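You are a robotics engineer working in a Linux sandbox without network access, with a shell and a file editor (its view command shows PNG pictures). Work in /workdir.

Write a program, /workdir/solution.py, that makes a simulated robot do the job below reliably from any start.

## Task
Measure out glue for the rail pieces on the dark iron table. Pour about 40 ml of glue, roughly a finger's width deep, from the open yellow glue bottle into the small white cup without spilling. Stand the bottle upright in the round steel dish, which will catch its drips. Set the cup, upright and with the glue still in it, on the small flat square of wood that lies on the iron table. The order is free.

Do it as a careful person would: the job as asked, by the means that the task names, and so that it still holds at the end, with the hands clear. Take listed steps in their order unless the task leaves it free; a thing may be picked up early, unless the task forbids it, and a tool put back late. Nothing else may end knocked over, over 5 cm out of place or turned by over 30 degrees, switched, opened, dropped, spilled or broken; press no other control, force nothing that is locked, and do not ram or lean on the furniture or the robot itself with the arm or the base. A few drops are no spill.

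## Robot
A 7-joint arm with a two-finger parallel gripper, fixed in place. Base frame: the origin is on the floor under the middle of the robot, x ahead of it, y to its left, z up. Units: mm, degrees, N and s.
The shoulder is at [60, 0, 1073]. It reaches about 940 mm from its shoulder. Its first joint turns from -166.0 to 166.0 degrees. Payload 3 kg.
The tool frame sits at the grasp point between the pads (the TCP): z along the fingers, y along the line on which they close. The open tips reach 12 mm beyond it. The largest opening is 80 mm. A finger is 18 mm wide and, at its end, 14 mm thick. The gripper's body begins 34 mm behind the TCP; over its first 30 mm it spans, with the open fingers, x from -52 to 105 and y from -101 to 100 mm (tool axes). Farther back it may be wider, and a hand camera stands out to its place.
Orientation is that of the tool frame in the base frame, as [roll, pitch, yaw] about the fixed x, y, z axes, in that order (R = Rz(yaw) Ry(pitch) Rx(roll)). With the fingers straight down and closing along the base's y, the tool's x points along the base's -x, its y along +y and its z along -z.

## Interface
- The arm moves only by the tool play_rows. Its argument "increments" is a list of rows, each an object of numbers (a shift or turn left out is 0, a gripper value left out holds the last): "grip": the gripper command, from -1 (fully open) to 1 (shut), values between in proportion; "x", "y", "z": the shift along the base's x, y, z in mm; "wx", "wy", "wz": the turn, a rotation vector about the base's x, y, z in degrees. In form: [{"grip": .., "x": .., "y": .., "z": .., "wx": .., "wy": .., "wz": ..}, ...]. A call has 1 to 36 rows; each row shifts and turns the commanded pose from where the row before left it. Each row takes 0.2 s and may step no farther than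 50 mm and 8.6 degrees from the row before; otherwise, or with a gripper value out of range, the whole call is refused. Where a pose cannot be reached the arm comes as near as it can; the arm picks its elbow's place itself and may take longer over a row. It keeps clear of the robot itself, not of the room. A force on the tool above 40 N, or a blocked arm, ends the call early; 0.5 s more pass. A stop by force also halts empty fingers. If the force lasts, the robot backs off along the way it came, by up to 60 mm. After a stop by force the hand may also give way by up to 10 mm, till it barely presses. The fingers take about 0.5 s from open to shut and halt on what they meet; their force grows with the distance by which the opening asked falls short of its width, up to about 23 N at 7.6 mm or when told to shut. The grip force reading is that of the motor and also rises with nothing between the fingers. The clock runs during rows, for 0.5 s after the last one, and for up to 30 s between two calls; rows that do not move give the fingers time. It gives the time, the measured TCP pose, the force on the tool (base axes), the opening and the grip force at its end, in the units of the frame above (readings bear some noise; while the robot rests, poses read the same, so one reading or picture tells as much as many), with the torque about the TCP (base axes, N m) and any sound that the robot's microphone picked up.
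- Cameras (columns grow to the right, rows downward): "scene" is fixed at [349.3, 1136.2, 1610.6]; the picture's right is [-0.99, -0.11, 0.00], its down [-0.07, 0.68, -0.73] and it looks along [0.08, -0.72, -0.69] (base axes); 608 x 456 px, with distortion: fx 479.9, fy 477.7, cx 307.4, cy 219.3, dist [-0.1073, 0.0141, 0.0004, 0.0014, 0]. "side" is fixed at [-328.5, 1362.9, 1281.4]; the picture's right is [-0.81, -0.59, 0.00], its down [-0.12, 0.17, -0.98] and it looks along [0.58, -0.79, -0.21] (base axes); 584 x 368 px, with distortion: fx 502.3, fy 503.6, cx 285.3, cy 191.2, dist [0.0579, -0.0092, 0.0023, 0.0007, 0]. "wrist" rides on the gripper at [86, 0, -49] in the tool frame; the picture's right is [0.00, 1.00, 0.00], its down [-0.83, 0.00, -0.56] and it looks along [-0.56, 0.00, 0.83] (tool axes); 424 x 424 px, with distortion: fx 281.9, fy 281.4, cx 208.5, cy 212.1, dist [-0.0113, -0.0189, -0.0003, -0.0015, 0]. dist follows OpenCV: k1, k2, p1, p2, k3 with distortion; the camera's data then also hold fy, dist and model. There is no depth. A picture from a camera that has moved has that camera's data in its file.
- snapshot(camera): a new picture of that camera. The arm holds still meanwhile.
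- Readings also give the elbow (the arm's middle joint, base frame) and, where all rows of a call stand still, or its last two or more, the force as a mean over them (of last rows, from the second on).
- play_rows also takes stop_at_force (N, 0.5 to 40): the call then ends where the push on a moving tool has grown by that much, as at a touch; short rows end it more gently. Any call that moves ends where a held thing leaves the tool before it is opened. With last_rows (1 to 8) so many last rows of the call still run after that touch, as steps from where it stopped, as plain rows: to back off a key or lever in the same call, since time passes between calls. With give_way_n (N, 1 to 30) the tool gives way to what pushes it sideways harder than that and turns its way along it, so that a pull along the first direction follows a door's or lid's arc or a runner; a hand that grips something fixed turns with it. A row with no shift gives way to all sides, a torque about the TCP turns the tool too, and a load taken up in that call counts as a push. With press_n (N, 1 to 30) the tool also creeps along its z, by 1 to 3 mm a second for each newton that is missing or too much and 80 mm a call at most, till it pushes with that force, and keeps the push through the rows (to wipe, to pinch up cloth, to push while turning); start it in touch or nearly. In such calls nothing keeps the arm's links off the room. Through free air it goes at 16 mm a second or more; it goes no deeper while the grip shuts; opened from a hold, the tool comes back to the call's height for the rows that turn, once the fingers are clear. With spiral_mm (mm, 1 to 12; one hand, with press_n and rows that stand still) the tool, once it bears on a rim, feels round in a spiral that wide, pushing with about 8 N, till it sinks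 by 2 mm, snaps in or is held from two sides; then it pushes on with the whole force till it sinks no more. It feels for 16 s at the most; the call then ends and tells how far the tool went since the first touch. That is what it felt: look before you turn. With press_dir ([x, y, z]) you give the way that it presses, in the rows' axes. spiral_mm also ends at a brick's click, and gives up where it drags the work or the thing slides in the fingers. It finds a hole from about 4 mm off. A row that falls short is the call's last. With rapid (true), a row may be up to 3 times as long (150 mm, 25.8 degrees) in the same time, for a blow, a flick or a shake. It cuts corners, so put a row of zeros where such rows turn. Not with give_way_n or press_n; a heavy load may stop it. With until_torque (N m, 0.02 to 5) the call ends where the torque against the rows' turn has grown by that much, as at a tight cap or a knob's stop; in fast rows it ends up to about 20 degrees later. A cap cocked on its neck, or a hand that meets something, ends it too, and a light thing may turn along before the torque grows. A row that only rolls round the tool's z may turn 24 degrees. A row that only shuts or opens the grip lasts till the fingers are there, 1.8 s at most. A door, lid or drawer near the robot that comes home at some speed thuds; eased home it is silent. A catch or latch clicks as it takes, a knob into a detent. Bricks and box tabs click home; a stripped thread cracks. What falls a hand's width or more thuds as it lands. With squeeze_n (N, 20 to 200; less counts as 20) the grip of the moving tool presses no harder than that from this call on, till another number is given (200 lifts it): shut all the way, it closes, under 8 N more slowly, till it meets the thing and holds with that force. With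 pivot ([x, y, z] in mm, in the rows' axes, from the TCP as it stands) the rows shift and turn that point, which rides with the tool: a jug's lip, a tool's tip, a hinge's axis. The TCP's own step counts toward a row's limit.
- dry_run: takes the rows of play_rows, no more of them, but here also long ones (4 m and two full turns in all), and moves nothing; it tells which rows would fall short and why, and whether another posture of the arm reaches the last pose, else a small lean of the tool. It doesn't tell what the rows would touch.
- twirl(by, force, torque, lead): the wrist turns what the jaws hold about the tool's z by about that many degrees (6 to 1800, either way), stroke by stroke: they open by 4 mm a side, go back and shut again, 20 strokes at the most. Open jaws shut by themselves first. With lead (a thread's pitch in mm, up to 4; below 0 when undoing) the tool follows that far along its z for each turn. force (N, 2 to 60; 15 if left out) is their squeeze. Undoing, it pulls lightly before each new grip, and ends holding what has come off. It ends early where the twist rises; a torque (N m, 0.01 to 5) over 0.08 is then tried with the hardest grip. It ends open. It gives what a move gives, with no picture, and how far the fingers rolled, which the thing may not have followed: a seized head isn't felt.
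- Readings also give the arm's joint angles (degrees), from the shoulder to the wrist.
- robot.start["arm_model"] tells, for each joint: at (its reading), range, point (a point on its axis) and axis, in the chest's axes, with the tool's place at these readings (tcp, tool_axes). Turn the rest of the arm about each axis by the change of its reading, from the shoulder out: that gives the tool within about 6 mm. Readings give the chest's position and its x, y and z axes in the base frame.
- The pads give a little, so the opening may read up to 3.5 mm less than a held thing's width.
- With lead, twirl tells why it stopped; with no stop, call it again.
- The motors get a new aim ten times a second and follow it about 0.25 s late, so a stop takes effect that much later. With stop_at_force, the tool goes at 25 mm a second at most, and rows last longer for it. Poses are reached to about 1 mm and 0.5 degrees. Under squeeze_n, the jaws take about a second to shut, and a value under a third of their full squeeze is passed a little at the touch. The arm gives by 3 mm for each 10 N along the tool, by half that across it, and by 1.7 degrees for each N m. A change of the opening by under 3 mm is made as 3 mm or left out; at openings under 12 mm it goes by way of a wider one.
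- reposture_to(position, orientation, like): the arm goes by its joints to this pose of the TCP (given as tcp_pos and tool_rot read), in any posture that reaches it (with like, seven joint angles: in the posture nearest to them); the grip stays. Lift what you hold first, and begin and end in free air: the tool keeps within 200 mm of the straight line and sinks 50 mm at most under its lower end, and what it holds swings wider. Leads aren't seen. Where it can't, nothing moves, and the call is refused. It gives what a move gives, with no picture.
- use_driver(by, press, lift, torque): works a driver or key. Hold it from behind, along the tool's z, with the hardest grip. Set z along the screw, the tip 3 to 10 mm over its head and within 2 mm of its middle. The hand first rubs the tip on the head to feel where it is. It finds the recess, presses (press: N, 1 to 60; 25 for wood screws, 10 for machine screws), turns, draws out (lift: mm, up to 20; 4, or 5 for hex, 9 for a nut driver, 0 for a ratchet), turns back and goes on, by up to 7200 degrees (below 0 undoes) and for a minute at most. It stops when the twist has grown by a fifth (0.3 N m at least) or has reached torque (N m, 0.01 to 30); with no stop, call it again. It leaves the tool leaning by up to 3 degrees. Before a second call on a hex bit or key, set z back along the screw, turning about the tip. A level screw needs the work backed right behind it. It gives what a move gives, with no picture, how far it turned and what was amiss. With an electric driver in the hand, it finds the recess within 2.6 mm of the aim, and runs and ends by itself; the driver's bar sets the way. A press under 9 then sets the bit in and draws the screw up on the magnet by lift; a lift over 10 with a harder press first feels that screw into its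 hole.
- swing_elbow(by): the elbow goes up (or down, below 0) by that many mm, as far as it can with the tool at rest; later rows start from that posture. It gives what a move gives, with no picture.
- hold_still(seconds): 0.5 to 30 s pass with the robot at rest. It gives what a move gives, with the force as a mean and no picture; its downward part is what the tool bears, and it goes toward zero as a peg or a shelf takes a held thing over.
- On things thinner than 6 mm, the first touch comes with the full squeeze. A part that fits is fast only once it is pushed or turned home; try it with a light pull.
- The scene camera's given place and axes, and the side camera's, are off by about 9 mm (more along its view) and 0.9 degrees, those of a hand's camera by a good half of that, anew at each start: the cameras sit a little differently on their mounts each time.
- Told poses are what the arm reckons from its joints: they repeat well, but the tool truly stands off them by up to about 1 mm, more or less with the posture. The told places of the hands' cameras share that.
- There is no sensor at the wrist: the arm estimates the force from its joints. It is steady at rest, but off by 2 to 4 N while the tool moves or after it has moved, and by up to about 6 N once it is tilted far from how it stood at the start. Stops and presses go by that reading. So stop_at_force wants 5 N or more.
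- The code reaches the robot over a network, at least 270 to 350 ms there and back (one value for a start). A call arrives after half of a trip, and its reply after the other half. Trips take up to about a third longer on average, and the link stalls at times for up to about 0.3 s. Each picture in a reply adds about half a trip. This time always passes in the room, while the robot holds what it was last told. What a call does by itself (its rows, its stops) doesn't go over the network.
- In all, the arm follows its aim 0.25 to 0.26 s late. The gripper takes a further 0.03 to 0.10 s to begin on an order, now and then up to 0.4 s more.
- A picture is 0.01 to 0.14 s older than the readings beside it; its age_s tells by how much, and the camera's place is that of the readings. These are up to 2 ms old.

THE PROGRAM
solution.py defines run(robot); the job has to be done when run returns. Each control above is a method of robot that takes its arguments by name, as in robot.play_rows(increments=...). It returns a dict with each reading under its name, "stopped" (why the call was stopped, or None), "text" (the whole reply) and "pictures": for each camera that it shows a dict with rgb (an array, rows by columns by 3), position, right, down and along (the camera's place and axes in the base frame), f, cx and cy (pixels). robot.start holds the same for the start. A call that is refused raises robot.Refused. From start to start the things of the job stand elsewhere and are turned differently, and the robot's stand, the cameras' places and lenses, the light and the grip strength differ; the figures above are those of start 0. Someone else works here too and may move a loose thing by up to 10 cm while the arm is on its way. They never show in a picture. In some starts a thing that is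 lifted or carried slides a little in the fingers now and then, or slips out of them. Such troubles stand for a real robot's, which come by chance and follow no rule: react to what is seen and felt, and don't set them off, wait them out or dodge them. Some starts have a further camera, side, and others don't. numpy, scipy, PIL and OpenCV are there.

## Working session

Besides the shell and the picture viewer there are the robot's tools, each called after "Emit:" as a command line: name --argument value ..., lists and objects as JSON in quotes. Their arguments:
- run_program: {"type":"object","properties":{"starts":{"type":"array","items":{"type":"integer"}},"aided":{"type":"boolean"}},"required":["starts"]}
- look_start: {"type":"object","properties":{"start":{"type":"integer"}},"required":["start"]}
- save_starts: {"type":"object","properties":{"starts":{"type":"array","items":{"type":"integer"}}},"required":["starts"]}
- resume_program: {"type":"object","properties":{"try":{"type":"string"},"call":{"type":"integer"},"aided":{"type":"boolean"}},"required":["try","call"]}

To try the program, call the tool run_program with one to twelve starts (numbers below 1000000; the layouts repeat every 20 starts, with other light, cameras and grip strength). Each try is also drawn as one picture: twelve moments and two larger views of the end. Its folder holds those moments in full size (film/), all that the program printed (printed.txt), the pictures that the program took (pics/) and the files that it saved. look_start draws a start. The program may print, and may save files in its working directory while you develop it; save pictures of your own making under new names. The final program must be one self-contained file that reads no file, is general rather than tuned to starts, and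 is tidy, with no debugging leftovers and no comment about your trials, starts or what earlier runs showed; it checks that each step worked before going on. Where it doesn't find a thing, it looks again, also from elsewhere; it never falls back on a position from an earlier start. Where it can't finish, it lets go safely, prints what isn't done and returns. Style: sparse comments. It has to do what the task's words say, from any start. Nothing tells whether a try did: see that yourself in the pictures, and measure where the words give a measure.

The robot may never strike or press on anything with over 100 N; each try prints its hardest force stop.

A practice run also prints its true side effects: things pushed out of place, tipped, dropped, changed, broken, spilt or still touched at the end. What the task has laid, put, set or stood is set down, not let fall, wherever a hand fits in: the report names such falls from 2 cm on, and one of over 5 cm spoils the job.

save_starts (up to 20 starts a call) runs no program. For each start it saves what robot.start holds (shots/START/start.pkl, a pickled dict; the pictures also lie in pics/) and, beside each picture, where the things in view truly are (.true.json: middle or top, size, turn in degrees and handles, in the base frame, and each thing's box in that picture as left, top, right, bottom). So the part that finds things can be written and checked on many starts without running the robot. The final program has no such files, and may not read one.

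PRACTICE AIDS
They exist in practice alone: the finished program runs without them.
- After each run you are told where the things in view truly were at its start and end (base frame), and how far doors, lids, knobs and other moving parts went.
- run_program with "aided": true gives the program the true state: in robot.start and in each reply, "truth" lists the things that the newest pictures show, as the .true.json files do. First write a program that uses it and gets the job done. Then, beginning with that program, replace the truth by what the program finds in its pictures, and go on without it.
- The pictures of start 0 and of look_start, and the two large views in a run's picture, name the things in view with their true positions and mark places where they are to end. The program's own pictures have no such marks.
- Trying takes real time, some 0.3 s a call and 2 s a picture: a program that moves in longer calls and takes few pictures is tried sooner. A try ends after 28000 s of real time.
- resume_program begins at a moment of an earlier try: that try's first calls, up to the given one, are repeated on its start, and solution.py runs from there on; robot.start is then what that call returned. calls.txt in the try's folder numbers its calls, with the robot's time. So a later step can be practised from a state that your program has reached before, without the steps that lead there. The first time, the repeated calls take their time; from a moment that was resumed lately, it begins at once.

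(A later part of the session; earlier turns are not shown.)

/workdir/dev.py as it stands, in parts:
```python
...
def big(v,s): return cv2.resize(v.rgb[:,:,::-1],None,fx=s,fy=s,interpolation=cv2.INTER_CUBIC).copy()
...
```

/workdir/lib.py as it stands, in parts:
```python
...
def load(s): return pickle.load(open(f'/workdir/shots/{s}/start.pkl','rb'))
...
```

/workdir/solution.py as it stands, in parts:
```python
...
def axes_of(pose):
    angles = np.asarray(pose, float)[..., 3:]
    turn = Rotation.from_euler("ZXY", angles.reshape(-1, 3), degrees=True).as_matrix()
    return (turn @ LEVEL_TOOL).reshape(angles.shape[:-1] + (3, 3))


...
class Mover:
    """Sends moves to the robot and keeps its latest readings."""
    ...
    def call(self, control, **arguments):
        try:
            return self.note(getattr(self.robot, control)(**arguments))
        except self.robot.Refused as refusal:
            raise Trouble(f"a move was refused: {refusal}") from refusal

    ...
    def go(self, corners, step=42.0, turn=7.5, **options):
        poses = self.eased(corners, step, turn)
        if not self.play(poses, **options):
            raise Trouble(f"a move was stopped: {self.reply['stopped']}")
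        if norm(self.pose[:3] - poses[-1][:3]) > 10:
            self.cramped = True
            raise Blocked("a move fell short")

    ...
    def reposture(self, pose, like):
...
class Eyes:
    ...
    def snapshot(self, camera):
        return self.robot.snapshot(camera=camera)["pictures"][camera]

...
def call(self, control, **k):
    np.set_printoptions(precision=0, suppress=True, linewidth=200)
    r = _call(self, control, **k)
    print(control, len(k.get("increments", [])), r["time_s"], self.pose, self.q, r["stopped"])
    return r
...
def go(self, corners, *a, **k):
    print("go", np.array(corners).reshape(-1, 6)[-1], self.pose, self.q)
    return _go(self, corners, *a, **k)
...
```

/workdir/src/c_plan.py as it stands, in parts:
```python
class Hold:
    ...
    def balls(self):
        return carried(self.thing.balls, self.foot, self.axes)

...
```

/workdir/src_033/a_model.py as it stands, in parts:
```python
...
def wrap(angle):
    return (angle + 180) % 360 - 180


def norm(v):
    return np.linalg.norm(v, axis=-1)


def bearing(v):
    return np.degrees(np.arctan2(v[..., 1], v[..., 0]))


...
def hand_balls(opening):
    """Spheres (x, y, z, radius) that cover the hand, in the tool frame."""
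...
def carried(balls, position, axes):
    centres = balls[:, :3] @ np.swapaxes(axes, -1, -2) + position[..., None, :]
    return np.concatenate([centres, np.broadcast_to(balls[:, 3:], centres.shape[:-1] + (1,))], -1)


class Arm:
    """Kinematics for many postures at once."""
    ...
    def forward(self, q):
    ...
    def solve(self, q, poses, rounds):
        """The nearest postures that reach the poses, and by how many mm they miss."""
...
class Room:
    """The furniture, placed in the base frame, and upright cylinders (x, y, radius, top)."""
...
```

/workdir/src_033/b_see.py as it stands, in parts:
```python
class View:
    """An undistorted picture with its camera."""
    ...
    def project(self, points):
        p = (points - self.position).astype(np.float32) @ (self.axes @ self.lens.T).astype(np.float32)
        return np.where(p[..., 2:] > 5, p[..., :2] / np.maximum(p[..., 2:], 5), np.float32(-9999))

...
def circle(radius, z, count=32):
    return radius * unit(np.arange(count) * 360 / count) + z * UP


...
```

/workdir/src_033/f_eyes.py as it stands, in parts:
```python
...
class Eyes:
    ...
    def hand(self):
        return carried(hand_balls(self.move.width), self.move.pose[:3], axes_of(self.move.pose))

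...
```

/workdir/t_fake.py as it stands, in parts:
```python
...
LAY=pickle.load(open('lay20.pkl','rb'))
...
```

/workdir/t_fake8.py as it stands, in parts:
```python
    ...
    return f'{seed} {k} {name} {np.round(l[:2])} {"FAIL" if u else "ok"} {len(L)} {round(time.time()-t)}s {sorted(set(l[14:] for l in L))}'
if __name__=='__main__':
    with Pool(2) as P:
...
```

```bash
cd /workdir; cat > t_post.py <<'EOF'
from dev import *
def ray(f,px):
    d=json.load(open(f));K=np.array([[d['f'],0,d['cx']],[0,d['fy'],d['cy']],[0,0,1]])
    u=cv2.undistortPoints(np.array([[px]],float),K,np.array(d['dist'],float))[0,0]
    v=u[0]*np.array(d['right'])+u[1]*np.array(d['down'])+np.array(d['along']);return np.array(d['position']),v/norm(v)
def tri(rs):
    A=sum(np.eye(3)-np.outer(v,v) for p,v in rs);b=sum((np.eye(3)-np.outer(v,v))@p for p,v in rs);return np.linalg.solve(A,b)
P='runs/034_start816/pics/000_'
s1=456/560;s2=368/560;s3=424/560
print(tri([ray(P+'scene.json',(313*s1,212*s1)),ray(P+'side.json',((1512-747)*s2,484*s2)),ray(P+'wrist.json',((1763-1636)*s3,132*s3))]))
for k in range(900,920):
    s=pickle.load(open(f'shots/{k}/start.pkl','rb'))
    print(k,np.array(s['tcp_pos']).round(),np.array(s['joint angles']).round(),np.array(s['elbow']).round(),np.array(s['pictures']['scene']['position']).round())
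for f in sorted(glob.glob('runs/034*/pics/000_wrist.json')): print(f[9:18],json.load(open(f))['position'])
EOF
python t_post.py
```

```text
[-160.4  168.2  756.2]
900 [ 490.  -11. 1166.] [  0. -24.  -2. 129.  -1.  75.  -1.] [  10.   -3. 1396.] [ 395. 1051. 1660.]
901 [ 407.  -66. 1175.] [ -7. -38.  -3. 138.  -2.  79.  -9.] [ -67.   12. 1374.] [1253.  175. 1517.]
902 [ 477.   -7. 1153.] [ -1. -26.  -0. 133.  -0.  73.  -1.] [  -3.    1. 1394.] [1059.  251. 1721.]
903 [ 543. -121. 1158.] [ -9. -11.  -5. 118.  -1.  73. -13.] [  77.  -10. 1399.] [1061.  377. 1559.]
904 [ 377.  131. 1209.] [ 16. -39.   5. 134.   3.  85.  19.] [ -73.  -30. 1370.] [ 788.  441. 1691.]
905 [ 388.  264. 1175.] [ 36. -25.   3. 129.   1.  76.  38.] [   9.  -32. 1394.] [ 354. -291. 1586.]
906 [ 354.  129. 1162.] [ 23. -44.   1. 144.   0.  79.  23.] [ -87.  -61. 1358.] [ 886.  921. 1575.]
907 [ 311.  348. 1232.] [ 52. -23.   2. 119.   1.  84.  53.] [  27.  -37. 1396.] [ 489. 1043. 1469.]
908 [ 242.  463. 1203.] [ 66. -12.   2. 112.   0.  79.  68.] [  64.   16. 1399.] [ 927.  857. 1546.]
909 [ 282.  427. 1217.] [ 61. -14.   1. 113.   0.  82.  62.] [  59.    2. 1400.] [ 702. 1106. 1523.]
910 [ 401. -140. 1222.] [-15. -34.  -5. 129.  -3.  85. -19.] [ -48.   22. 1380.] [ 716.  573. 1539.]
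911 [ 443.   40. 1236.] [  1. -31.   4. 125.   2.  86.   4.] [ -33.    5. 1386.] [ 608.  567. 1538.]
912 [ 399.  350. 1146.] [ 44. -13.   2. 122.   0.  71.  46.] [  65.    8. 1399.] [1118.  284. 1470.]
913 [ 302.  376. 1215.] [ 54. -20.   3. 119.   1.  82.  56.] [  38.  -24. 1398.] [ 618. 1031. 1608.]
914 [ 231.  510. 1192.] [ 71.  -5.   0. 106.   0.  78.  71.] [  78.   54. 1395.] [1001. -156. 1486.]
915 [ 484.   84. 1209.] [  9. -23.   2. 122.   1.  81.  10.] [  12.   -4. 1396.] [1215.  299. 1482.]
916 [ -70.  440. 1241.] [ 65. -23.  34. 113.  12.  86.  96.] [  -6.  -33. 1391.] [-511.  849. 1520.]
917 [ 319. -259. 1221.] [-30. -35. -11. 130.  -6.  85. -39.] [ -49.   46. 1378.] [ 716.  543. 1604.]
918 [ 518.  191. 1183.] [ 21. -12.   1. 116.   0.  76.  22.] [  73.    7. 1399.] [1155. -221. 1667.]
919 [ 379.  165. 1187.] [ 23. -36.   4. 136.   2.  81.  25.] [ -53.  -42. 1376.] [ 890. -638. 1638.]
start800/ [271.6, 294.1, 1246.3]
start804/ [313.1, -81.9, 1283.3]
start805/ [377.6, 148.4, 1250.1]
start809/ [13.6, 498.1, 1255.6]
start811/ [350.3, -47.3, 1259.9]
start812/ [342.9, 260.8, 1227.0]
start813/ [171.4, 497.2, 1203.5]
start814/ [118.3, 440.4, 1272.2]
start816/ [-273.0, 364.8, 1264.9]
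start817/ [247.6, -243.1, 1275.6]
```

```bash
cd /workdir; cat > t_post2.py <<'EOF'
from dev import *
s=pickle.load(open('shots/916/start.pkl','rb'));A=Arm(s)
for q in ([37.2,-56.7,54,116,43.5,101.5,85.1],[22,-73,48,112,54,118,37],[17,-70,46,117,49,115,30],[17,-85,51,103,74,128,116],s['joint angles']):
    t,R,P,ax=A.forward(np.array(q,float));print(t,P[3],P[4],P[6]); print('   ',A.balls(np.array(q,float))[:9].round().tolist())
ims=[]
for k in list(range(900,920)):
    s=pickle.load(open(f'shots/{k}/start.pkl','rb'))
    for c in ('side','scene'):
        v=View(s['pictures'][c]);im=big(v,1)
        pts=np.array([[-160,168,z] for z in (756,1000,1200,1400,1600)],float);p=v.project(pts)
        ok=(p[:,0]>0)&(p[:,0]<im.shape[1])&(p[:,1]>0)&(p[:,1]<im.shape[0])
        if ok[3]:
            for x in p: cv2.circle(im,tuple(np.int32(x)),3,(0,0,255),-1)
            cv2.putText(im,f'{k}{c}',(5,20),0,.7,(0,255,0),2);ims.append(cv2.resize(im,(584,400)))
print(len(ims));ims=ims[:9];ims+=[0*ims[0]]*(9-len(ims))
cv2.imwrite('v/post.png',np.vstack([np.hstack(ims[i:i+3]) for i in (0,3,6)]))
EOF
python t_post2.py
```

```text
[-187.3  365.3 1215.8] [-169.7  -90.4 1287.1] [-195.4  277.3 1422.6] [-187.6  365.1 1315.8]
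    [[-227.0, -98.0, 1345.0, 65.0], [-223.0, -45.0, 1356.0, 58.0], [-218.0, 14.0, 1368.0, 58.0], [-257.0, 86.0, 1382.0, 52.0], [-282.0, 147.0, 1394.0, 42.0], [-286.0, 216.0, 1408.0, 42.0], [-273.0, 284.0, 1422.0, 56.0], [-215.0, 279.0, 1423.0, 52.0], [-174.0, 275.0, 1423.0, 52.0]]
[-179.7  356.3 1240.6] [-228.3  -50.3 1218.2] [-206.1  268.8 1446. ] [-180.6  354.8 1340.5]
    [[-299.0, -54.0, 1260.0, 65.0], [-286.0, -9.0, 1286.0, 58.0], [-271.0, 42.0, 1315.0, 58.0], [-298.0, 113.0, 1349.0, 52.0], [-312.0, 172.0, 1378.0, 42.0], [-305.0, 234.0, 1412.0, 42.0], [-281.0, 291.0, 1446.0, 56.0], [-225.0, 274.0, 1446.0, 52.0], [-185.0, 263.0, 1446.0, 52.0]]
[ -86.4  370.6 1241.6] [-222.7  -24.3 1235. ] [-125.7  290.9 1448.2] [ -85.6  369.7 1341.6]
    [[-288.0, -16.0, 1284.0, 65.0], [-265.0, 27.0, 1307.0, 58.0], [-240.0, 75.0, 1333.0, 58.0], [-250.0, 152.0, 1363.0, 52.0], [-251.0, 214.0, 1389.0, 42.0], [-231.0, 274.0, 1419.0, 42.0], [-195.0, 327.0, 1449.0, 56.0], [-143.0, 300.0, 1448.0, 52.0], [-106.0, 281.0, 1448.0, 52.0]]
[-315.   352.1 1188.4] [-255.6  -29.4 1152.3] [-318.5  270.5 1397.9] [-314.4  355.1 1288.3]
    [[-335.0, -39.0, 1171.0, 65.0], [-333.0, 5.0, 1203.0, 58.0], [-330.0, 53.0, 1238.0, 58.0], [-372.0, 112.0, 1280.0, 52.0], [-400.0, 162.0, 1315.0, 42.0], [-406.0, 219.0, 1357.0, 42.0], [-396.0, 275.0, 1398.0, 56.0], [-338.0, 272.0, 1398.0, 52.0], [-296.0, 269.0, 1398.0, 52.0]]
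[ -71.1  439.6 1241.3] [  -6.2  -33.2 1391.2] [ -62.7  351.3 1448. ] [ -71.3  439.2 1341.3]
    [[-24.0, -30.0, 1472.0, 65.0], [-30.0, 24.0, 1468.0, 58.0], [-36.0, 83.0, 1465.0, 58.0], [-87.0, 148.0, 1460.0, 52.0], [-123.0, 205.0, 1456.0, 42.0], [-140.0, 273.0, 1452.0, 42.0], [-140.0, 343.0, 1448.0, 56.0], [-83.0, 349.0, 1448.0, 52.0], [-41.0, 353.0, 1448.0, 52.0]]
2
```

View /workdir/v/post.png

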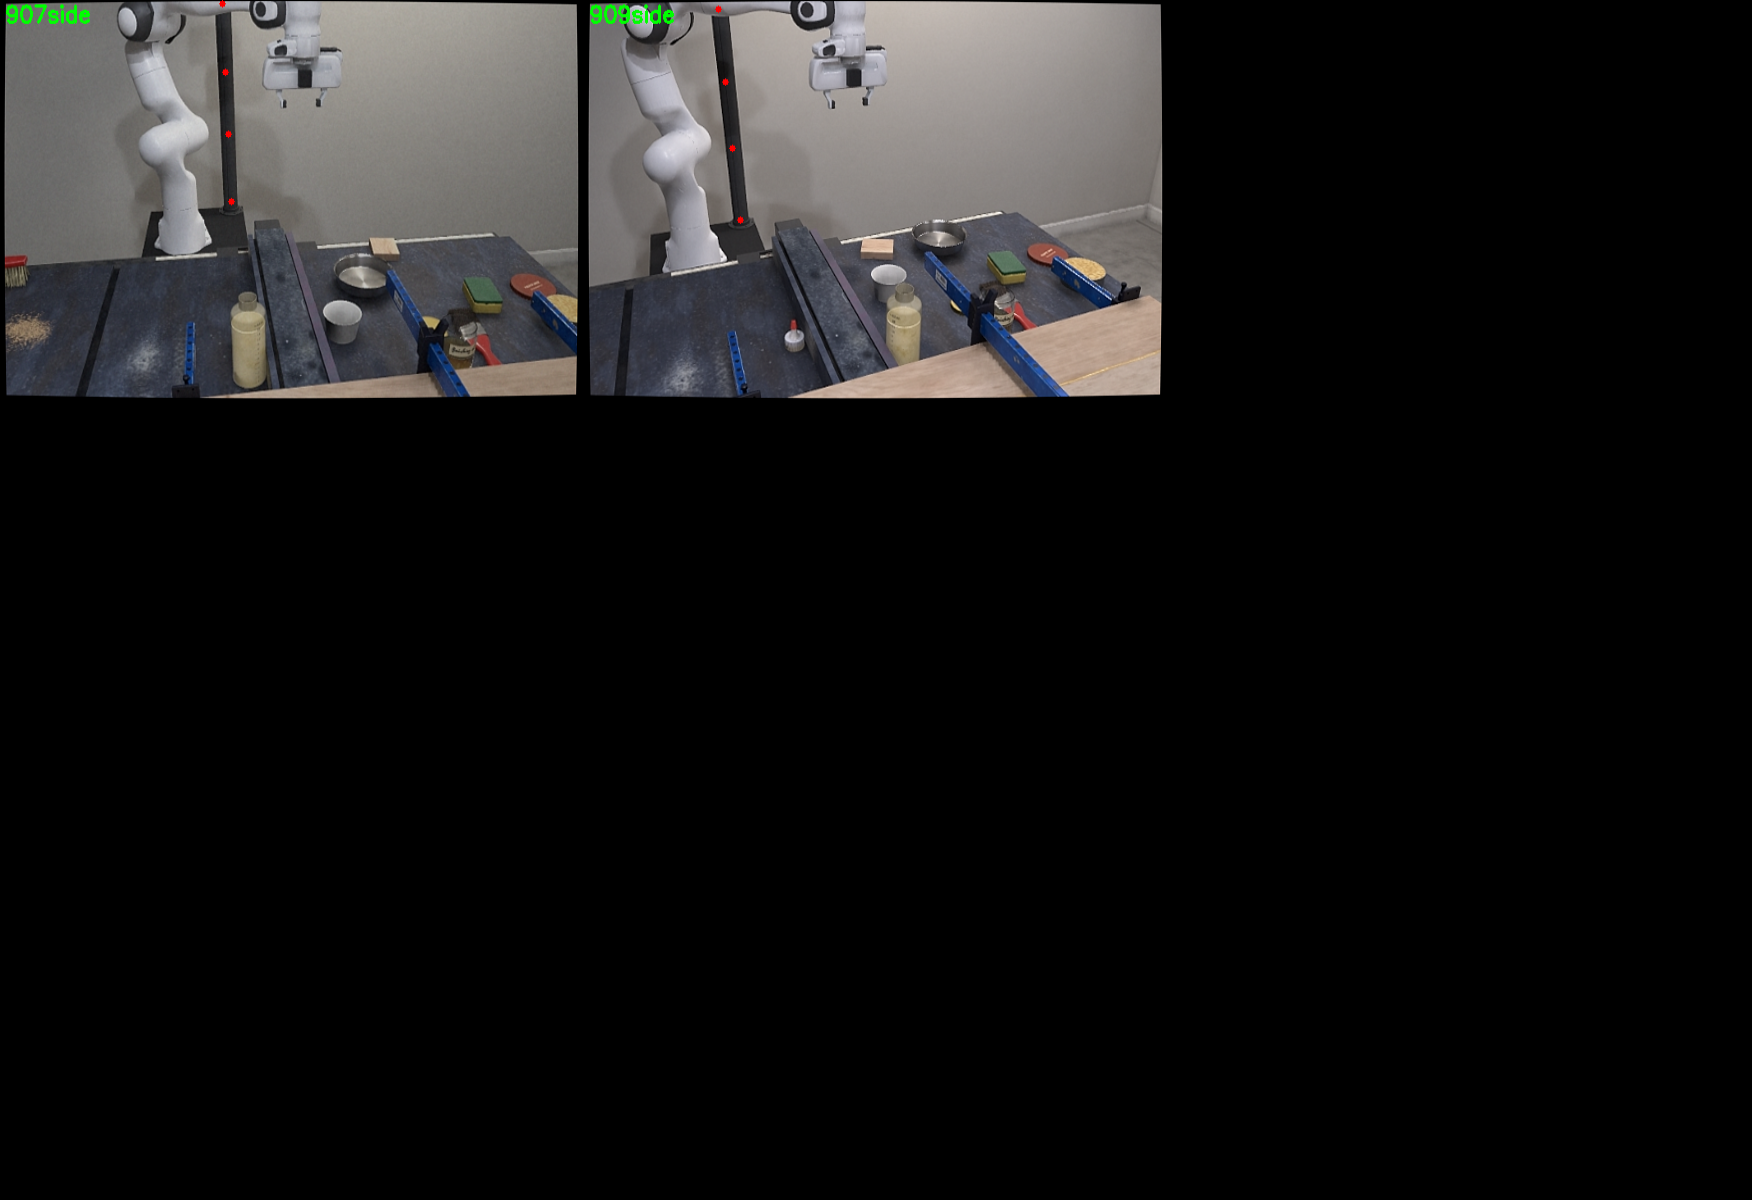

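```bash
cd /workdir; cat src/*.py > solution.py; cat >> solution.py <<'EOF'


def run(robot):
    np.set_printoptions(precision=0, suppress=True, linewidth=200)
    m = Mover(robot)
    m.reposture(np.array([300, 450, 1350, 200, 0, 40.]), None) if False else None
    for p in ([350, 400, 1350, 200, 0, 60], [330, 420, 1400, 200, 0, 0], [330, 420, 1480, 205, 0, -30], [200, 560, 1450, 225, 0, -25]):
        with contextlib.suppress(Trouble):
            m.go(p)
        print(m.pose, m.q)
        robot.snapshot(camera="wrist")
EOF
```

```text
(no output)
```

Emit:
run_program --starts '[0]' --aided true

```text
start 0: the program ran to its end; ended at 10 s after 8 calls; force stops 0; side effects: none; picture: runs/038_start0/film.png
truly, at the start (base frame, mm): glue bottle middle [777.0, 374.0, 944.0], turned 29.0 degrees; glue cup middle [664.0, 372.0, 886.0], turned -178.0 degrees; steel parts dish middle [418.0, 681.0, 881.0], turned -164.0 degrees; rail offcut middle [506.0, 374.0, 870.0], turned 4.0 degrees
truly, at the end (base frame, mm): glue bottle middle [777.0, 374.0, 944.0], turned 29.0 degrees; glue cup middle [664.0, 372.0, 886.0], turned -178.0 degrees; steel parts dish middle [418.0, 681.0, 881.0], turned -164.0 degrees; rail offcut middle [506.0, 374.0, 870.0], turned 4.0 degrees
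[ 350.  400. 1350. -160.   -0.   60.] [ 59.  18. -18.  51.  24. 138.  34.]
[ 348.  402. 1356. -160.    0.   52.] [ 48.  35. -12.  24.  39. 154.  46.]
[ 347.  402. 1357. -160.    0.   52.] [ 48.  34. -11.  25.  38. 154.  46.]
[ 293.  457. 1342. -152.   -0.   54.] [ 54.  35.  -4.  25.  32. 150.  46.]
```

```bash
cd /workdir; cat src/*.py > solution.py; cat >> solution.py <<'EOF'


def run(robot):
    np.set_printoptions(precision=0, suppress=True, linewidth=200)
    m = Mover(robot)
    for p in ([150, 450, 1400, 170, 0, 30], [50, 480, 1450, 180, 0, -10], [0, 500, 1500, 200, 0, -30], [0, 450, 1560, 200, 0, -40], [0, 400, 1650, 200, 0, -10]):
        p = np.array(p, float)
        try:
            m.call("reposture_to", position=p[:3].tolist(), orientation=Rotation.from_matrix(axes_of(p)).as_euler("xyz", degrees=True).tolist())
        except Trouble as t:
            print(t)
        print(m.pose, m.q)
        robot.snapshot(camera="wrist")
EOF
```

```text
(no output)
```

Emit:
run_program --starts '[0]' --aided true

```text
start 0: the program ran to its end; ended at 8 s after 10 calls; force stops 0; side effects: none; picture: runs/039_start0/film.png
truly, at the start (base frame, mm): glue bottle middle [777.0, 374.0, 944.0], turned 29.0 degrees; glue cup middle [664.0, 372.0, 886.0], turned -178.0 degrees; steel parts dish middle [418.0, 681.0, 881.0], turned -164.0 degrees; rail offcut middle [506.0, 374.0, 870.0], turned 4.0 degrees
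truly, at the end (base frame, mm): glue bottle middle [777.0, 374.0, 944.0], turned 29.0 degrees; glue cup middle [664.0, 372.0, 886.0], turned -178.0 degrees; steel parts dish middle [418.0, 681.0, 881.0], turned -164.0 degrees; rail offcut middle [506.0, 374.0, 870.0], turned 4.0 degrees
[ 150.  450. 1400.  170.    0.   30.] [ 70.  -8. -14.  92.  57. 114.  82.]
a move was refused: it found no way there; nothing moved
[ 150.  450. 1400.  170.    0.   30.] [ 70.  -8. -14.  92.  57. 114.  82.]
a move was refused: it found no way there; nothing moved
[ 150.  450. 1400.  170.    0.   30.] [ 70.  -8. -14.  92.  57. 114.  82.]
a move was refused: it found no way there; nothing moved
[ 150.  450. 1400.  170.    0.   30.] [ 70.  -8. -14.  92.  57. 114.  82.]
[  -0.  400. 1650. -160.    0.  -10.] [ 76.  -1.  -7.  76. 114. 125. 118.]
```

```bash
cd /workdir; d=$(ls -d runs/*_start0 | tail -1); ls $d/pics; python - <<EOF
from dev import *
ims=[]
for f in sorted(glob.glob('$d/pics/*_wrist.png'))[1:]:
    j=json.load(open(f[:-3]+'json'));j['rgb']=cv2.imread(f)[:,:,::-1].copy();v=View(j);im=big(v,1)
    for z in range(1200,1900,100):
        x=v.project(np.array([[-160,168,z]],float))[0]
        if abs(x).max()<2000: cv2.putText(im,f'.{z}',tuple(np.int32(x)),0,.4,(0,0,255),1)
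    ims.append(im)
cv2.imwrite('v/post.png',np.hstack(ims))
EOF
```

```text
000_scene.json
000_scene.png
000_side.json
000_side.png
000_wrist.json
000_wrist.png
002_wrist.json
002_wrist.png
004_wrist.json
004_wrist.png
006_wrist.json
006_wrist.png
008_wrist.json
008_wrist.png
011_wrist.json
011_wrist.png
```

View /workdir/v/post.png

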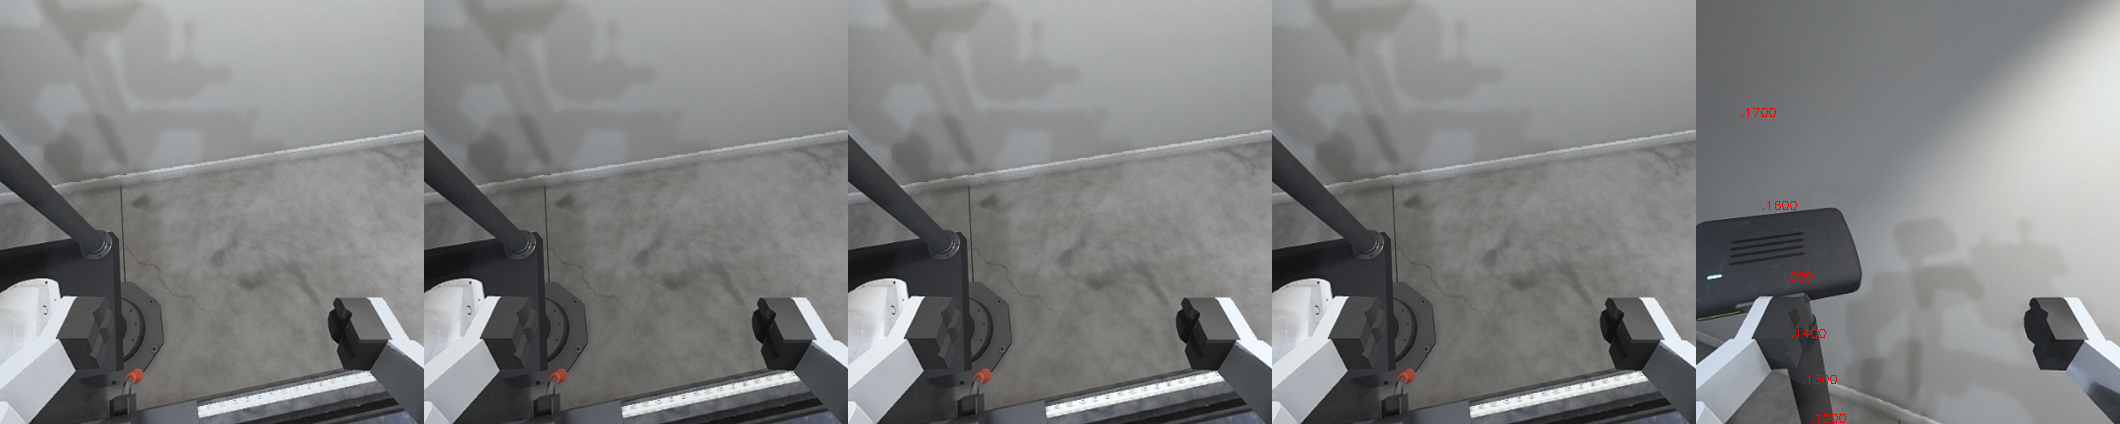

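Emit:
save_starts --starts '[716,936,956,976,996,1016,1036,1056,1076,1096,1116,1136,1156,1176,1196,1216,1236,1256,1276,816]'

```text
shots/716: start.pkl, pics/000_scene.true.json, pics/000_wrist.true.json, pics/000_side.true.json
shots/936: start.pkl, pics/000_scene.true.json, pics/000_wrist.true.json, pics/000_side.true.json
shots/956: start.pkl, pics/000_scene.true.json, pics/000_wrist.true.json, pics/000_side.true.json
shots/976: start.pkl, pics/000_scene.true.json, pics/000_wrist.true.json, pics/000_side.true.json
shots/996: start.pkl, pics/000_scene.true.json, pics/000_wrist.true.json, pics/000_side.true.json
shots/1016: start.pkl, pics/000_scene.true.json, pics/000_wrist.true.json, pics/000_side.true.json
shots/1036: start.pkl, pics/000_scene.true.json, pics/000_wrist.true.json, pics/000_side.true.json
shots/1056: start.pkl, pics/000_scene.true.json, pics/000_wrist.true.json, pics/000_side.true.json
shots/1076: start.pkl, pics/000_scene.true.json, pics/000_wrist.true.json, pics/000_side.true.json
shots/1096: start.pkl, pics/000_scene.true.json, pics/000_wrist.true.json, pics/000_side.true.json
shots/1116: start.pkl, pics/000_scene.true.json, pics/000_wrist.true.json, pics/000_side.true.json
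shots/1136: start.pkl, pics/000_scene.true.json, pics/000_wrist.true.json, pics/000_side.true.json
shots/1156: start.pkl, pics/000_scene.true.json, pics/000_wrist.true.json, pics/000_side.true.json
shots/1176: start.pkl, pics/000_scene.true.json, pics/000_wrist.true.json, pics/000_side.true.json
shots/1196: start.pkl, pics/000_scene.true.json, pics/000_wrist.true.json, pics/000_side.true.json
shots/1216: start.pkl, pics/000_scene.true.json, pics/000_wrist.true.json, pics/000_side.true.json
shots/1236: start.pkl, pics/000_scene.true.json, pics/000_wrist.true.json, pics/000_side.true.json
shots/1256: start.pkl, pics/000_scene.true.json, pics/000_wrist.true.json, pics/000_side.true.json
shots/1276: start.pkl, pics/000_scene.true.json, pics/000_wrist.true.json, pics/000_side.true.json
shots/816: start.pkl, pics/000_scene.true.json, pics/000_wrist.true.json, pics/000_side.true.json
```

```bash
cd /workdir; cat > t_post3.py <<'EOF'
from t_fake import *
for k in sorted(LAY):
    room=Room(*LAY[k][0]);print(k,room.origin[:2].round(),round(room.yaw),[round(float(bearing(p-(60,0,0)))) for p in LAY[k][1].values()])
for k in sorted(int(f.split('/')[1]) for f in glob.glob('shots/*/start.pkl')):
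    if k%20!=16: continue
    s=pickle.load(open(f'shots/{k}/start.pkl','rb'));A=Arm(s);t,R,P,ax=A.forward(np.array(s['joint angles'],float))
    w=wrap(np.diff(bearing(np.array([P[0],P[3],P[4],t])-(-160,168,0)))).sum()
    print(k,np.array(s['tcp_pos']).round(),np.array(s['joint angles']).round(),np.array(s['elbow']).round(),round(w))
j=json.load(open('runs/039_start0/pics/002_wrist.json'));j['rgb']=np.zeros((424,424,3),np.uint8);v=View(j)
for px in ((120,185),(420,138)):
    d=v.axes@[(px[0]-j['cx'])/j['f'],(px[1]-j['cy'])/j['f'],1];print(v.position-d*v.position[2]/d[2])
print(A.limits)
EOF
python t_post3.py
```

```text
0 [318. 257.] 0 [28, 32, 62, 40, 39]
1 [370. -80.] -45 [-24, -20, 3, -4, -12]
2 [318. 255.] 0 [25, 35, 51, 48, 39]
3 [371. -82.] -45 [-24, -22, 8, -12, -12]
4 [374. -81.] -45 [-26, -18, 9, 2, -12]
5 [432.  21.] 45 [36, 41, 66, 31, 50]
6 [370. 257.] 0 [25, 54, 46, 42, 37]
7 [369. 256.] 0 [12, 29, 44, 59, 37]
8 [321. 256.] 0 [30, 35, 60, 46, 39]
9 [318. 257.] 0 [25, 39, 60, 55, 39]
10 [371. -81.] -45 [-21, -7, 9, 6, -12]
11 [372. -84.] -45 [-26, -19, 4, -10, -12]
12 [321. 257.] 0 [39, 34, 57, 45, 39]
13 [372. 205.] 0 [23, 39, 56, 41, 34]
14 [319. 256.] 0 [12, 35, 52, 40, 39]
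15 [369. -79.] -45 [-21, -12, 11, -2, -12]
16 [ 83. 372.] 45 [71, 77, 96, 87, 82]
17 [374. -82.] -45 [-24, -12, 11, -8, -12]
18 [367. -82.] -45 [-24, -17, 4, -9, -12]
19 [371. -83.] -45 [-26, -18, 6, -4, -12]
16 [ 238.  331. 1180.] [ 17. -42.  34. 134.  22.  84.  40.] [-107.   -2. 1354.] 60
716 [  81.  497. 1230.] [ 62. -12.  22. 108.   5.  84.  84.] [  36.   21. 1398.] 91
816 [-187.  365. 1216.] [ 37. -57.  54. 116.  44. 102.  85.] [-169.  -90. 1287.] -225
916 [ -70.  440. 1241.] [ 65. -23.  34. 113.  12.  86.  96.] [  -6.  -33. 1391.] 109
936 [ 271.  490. 1154.] [ 66.  -5.   0. 112.   0.  73.  67.] [  81.   50. 1395.] 74
956 [  80.  383. 1151.] [ 73. -32.  12. 138.   6.  74.  81.] [  14.  -92. 1383.] 79
976 [-214.  350. 1221.] [ 41. -55.  54. 115.  43. 102.  90.] [-159. -102. 1292.] -216
996 [ 231.  510. 1196.] [ 71.  -5.   1. 105.   0.  79.  72.] [  78.   54. 1395.] 78
1016 [-152.  344. 1228.] [ 58. -44.  43. 122.  28.  93.  94.] [ -80. -120. 1343.] 125
1036 [ 407.  267. 1241.] [ 34. -22.   3. 116.   1.  85.  36.] [  24.  -18. 1397.] 47
1056 [ 248.  424. 1238.] [ 62. -17.   3. 113.   1.  84.  65.] [  49.  -11. 1399.] 69
1076 [ 407.  264. 1201.] [ 34. -22.   2. 123.   1.  80.  36.] [  21.  -22. 1396.] 47
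1096 [ 332.  419. 1152.] [ 56. -11.   1. 119.   0.  72.  57.] [  71.   18. 1399.] 64
1116 [ 122.  430. 1193.] [ 74. -23.   6. 124.   2.  78.  80.] [  39.  -43. 1396.] 80
1136 [ 325.  320. 1175.] [ 48. -26.   2. 130.   1.  76.  49.] [  14.  -46. 1393.] 55
1156 [  71.  514. 1215.] [ 64.  -9.  22. 107.   4.  81.  86.] [  42.   35. 1397.] 94
1176 [ 374.  267. 1247.] [ 35. -26.   4. 119.   2.  87.  39.] [   4.  -33. 1393.] 48
1196 [ 330.  248. 1241.] [ 35. -34.   6. 126.   3.  88.  39.] [ -35.  -57. 1380.] 47
1216 [-205.  356. 1206.] [ 43. -53.  55. 118.  41.  98.  90.] [-151. -105. 1300.] -219
1236 [ 139.  410. 1180.] [ 74. -26.   4. 129.   2.  77.  77.] [  37.  -59. 1393.] 76
1256 [ 257.  412. 1167.] [ 66. -19.  -2. 125.  -0.  74.  65.] [  52.  -23. 1399.] 68
1276 [  48.  422. 1196.] [ 64. -27.  22. 126.  10.  80.  82.] [  -2.  -56. 1389.] 88
[-837.6   62.7    0. ]
[-852.1 2064.6    0. ]
[[-164.  164.]
 [ -99.   99.]
 [-164.  164.]
 [   6.  174.]
 [-164.  164.]
 [ -33.  179.]
 [-209.  119.]]
```

```bash
cd /workdir; cat > t_unw.py <<'EOF'
from dev import *
from scipy.optimize import differential_evolution
S=[pickle.load(open(f'shots/{k}/start.pkl','rb')) for k in (816,976,1216)];A=Arm(S[0]);Q=np.array([s['joint angles'] for s in S],float)
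M=np.array([-160,168.])
def gaps(q):
    t,R,P,ax=A.forward(q);hand=carried(hand_balls(80),t,R);arm=A.balls(q)
    up=np.stack([np.concatenate([P[...,0,:]+(P[...,2,:]-P[...,0,:])*f,np.full(q.shape[:-1]+(1,),70.)],-1) for f in (.3,.6,1)],-2)
    b=np.concatenate([hand,arm,up],-2);d=norm(b[...,:2]-M)
    g1=np.hypot(np.maximum(d-27,0),np.maximum(b[...,2]-1500,0))-b[...,3]
    g2=np.hypot(np.maximum(d-125,0),np.maximum(np.abs(b[...,2]-1545)-65,0))-b[...,3]
    col=np.hypot(np.maximum(norm(hand[...,:2]-(60,0))-110,0),np.maximum(hand[...,2]-1150,0))-hand[...,3]
    sf=(norm(hand[...,:,None,:3]-np.concatenate([up,arm[...,:2,:]],-2)[...,None,:,:3])-hand[...,:,None,3]-70).min((-1,-2))
    low=(hand[...,2]-hand[...,3]).min(-1)-1100
    return np.minimum(g1,g2).min(-1),np.minimum(col.min(-1),sf),low,t,P
END=np.array([30,-20,0,115,0,85,30.])
def path(x,n=12):
    V=x.reshape(-1,7);return [np.linspace(Q,V[0],n).swapaxes(0,1).reshape(-1,7)]+[np.linspace(a,b,2*n) for a,b in zip(V,[*V[1:],END])]
def cost(x):
    p=path(x);q=np.concatenate(p);m,s,low,t,P=gaps(q)
    m=m.copy();m[:36]+=np.tile(np.linspace(50,0,12),3)
    w=wrap(np.diff(bearing(np.stack([P[:,0],P[:,3],P[:,4],t],1)-(*M,0)),axis=1)).sum(1)
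    L=sum(np.abs(a-b).sum() for a,b in zip([Q[0],*x.reshape(-1,7)],[*x.reshape(-1,7),END]))
    return -min(m.min(),s.min()+20,low.min(),90)+L/40+np.maximum(0,norm(t[:,:2]-(60,0))-520).max()/4+100*(np.abs(np.diff(w[24:])).max()>120)
if __name__=='__main__':
    for q in Q: print([np.round(g) for g in gaps(q)[:3]])
    B=[(-20,150),(-88,30),(-100,110),(25,150),(-90,100),(45,170),(-60,105)]*2
    r=differential_evolution(cost,B,maxiter=260,popsize=10,seed=1,polish=False,workers=2,updating='deferred')
    print(r.fun,r.x.reshape(-1,7).round())
    for p in path(r.x.round(),5):
        m,s,low,t,P=gaps(p)
        for i in range(len(p)): print(p[i].round(),t[i].round(),P[i,4].round(),round(m[i]),round(s[i]),round(low[i]))
        print()
EOF
export OMP_NUM_THREADS=1 OPENBLAS_NUM_THREADS=1; time python t_unw.py
```

```text
[np.float64(5.0), np.float64(241.0), np.float64(103.0)]
[np.float64(-0.0), np.float64(241.0), np.float64(108.0)]
[np.float64(15.0), np.float64(248.0), np.float64(93.0)]
-38.432015516108386 [[100. -75.  65. 112.  27.  89.  54.]
 [100. -81.  -9. 104.  19.  89.  41.]]
[ 37. -57.  54. 116.  44. 102.  85.] [-187.  365. 1216.] [-195.  277. 1423.] 5 241 103
[ 53. -61.  57. 115.  39.  98.  77.] [-288.  284. 1211.] [-297.  173. 1407.] 16 249 96
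[ 69. -66.  60. 114.  35.  95.  70.] [-363.  175. 1208.] [-357.   37. 1386.] 74 258 93
[ 84. -70.  62. 113.  31.  92.  62.] [-406.   45. 1205.] [-368. -113. 1360.] 176 268 85
[100. -75.  65. 112.  27.  89.  54.] [-410.  -95. 1201.] [-326. -260. 1329.] 253 279 62
[ 41. -55.  54. 115.  43. 102.  90.] [-214.  350. 1221.] [-214.  262. 1428.] 0 241 108
[ 56. -60.  57. 114.  39.  98.  81.] [-305.  267. 1215.] [-307.  156. 1411.] 14 248 99
[ 70. -65.  60. 113.  35.  95.  72.] [-371.  160. 1210.] [-360.   23. 1388.] 80 257 95
[ 85. -70.  62. 113.  31.  92.  63.] [-408.   37. 1206.] [-366. -121. 1361.] 180 267 86
[100. -75.  65. 112.  27.  89.  54.] [-410.  -95. 1201.] [-326. -260. 1329.] 253 279 62
[ 43. -53.  55. 118.  41.  98.  90.] [-205.  355. 1206.] [-205.  267. 1413.] 15 248 93
[ 57. -59.  57. 116.  38.  96.  81.] [-299.  272. 1206.] [-300.  161. 1402.] 20 253 90
[ 72. -64.  60. 115.  34.  93.  72.] [-368.  165. 1206.] [-355.   28. 1384.] 78 260 90
[ 86. -70.  62. 113.  31.  91.  63.] [-407.   39. 1204.] [-364. -118. 1359.] 179 269 85
[100. -75.  65. 112.  27.  89.  54.] [-410.  -95. 1201.] [-326. -260. 1329.] 253 279 62

[100. -75.  65. 112.  27.  89.  54.] [-410.  -95. 1201.] [-326. -260. 1329.] 253 279 62
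[100. -76.  57. 111.  26.  89.  53.] [-392.  -80. 1272.] [-296. -249. 1386.] 210 280 129
[100. -76.  49. 110.  25.  89.  51.] [-362.  -66. 1339.] [-257. -238. 1438.] 163 282 193
[100. -77.  40. 109.  24.  89.  50.] [-323.  -53. 1402.] [-210. -229. 1484.] 125 283 253
[100. -78.  32. 108.  23.  89.  48.] [-273.  -41. 1458.] [-156. -222. 1523.] 88 284 307
[100. -78.  24. 108.  23.  89.  47.] [-215.  -31. 1507.] [ -97. -216. 1554.] 57 285 353
[100. -79.  16. 107.  22.  89.  45.] [-149.  -22. 1547.] [ -33. -212. 1576.] 55 287 391
[100. -80.   7. 106.  21.  89.  44.] [ -78.  -15. 1576.] [  35. -210. 1588.] 55 288 421
[100. -80.  -1. 105.  20.  89.  42.] [  -2.  -10. 1595.] [ 103. -209. 1591.] 85 288 435
[100. -81.  -9. 104.  19.  89.  41.] [  76.   -7. 1602.] [ 173. -210. 1584.] 140 286 433

[100. -81.  -9. 104.  19.  89.  41.] [  76.   -7. 1602.] [ 173. -210. 1584.] 140 286 433
[ 92. -74.  -8. 105.  17.  89.  40.] [  70.   63. 1592.] [ 132. -153. 1606.] 88 286 433
[ 84. -67.  -7. 106.  15.  88.  39.] [  83.  130. 1573.] [ 109.  -89. 1618.] 78 285 426
[ 77. -61.  -6. 108.  13.  88.  37.] [ 114.  189. 1544.] [ 106.  -23. 1620.] 64 285 403
[ 69. -54.  -5. 109.  11.  87.  36.] [ 158.  236. 1508.] [ 120.   41. 1612.] 53 285 371
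[ 61. -47.  -4. 110.   8.  87.  35.] [ 214.  268. 1465.] [ 151.   97. 1596.] 53 284 332
[ 53. -40.  -3. 111.   6.  86.  34.] [ 275.  283. 1415.] [ 196.  141. 1570.] 61 284 287
[ 46. -34.  -2. 113.   4.  86.  32.] [ 338.  280. 1360.] [ 250.  171. 1536.] 81 284 237
[ 38. -27.  -1. 114.   2.  85.  31.] [ 397.  259. 1301.] [ 310.  184. 1495.] 80 283 184
[ 30. -20.   0. 115.   0.  85.  30.] [ 447.  224. 1240.] [ 371.  180. 1447.] 79 276 127

real	0m20.367s
user	0m38.042s
sys	0m0.291s
```

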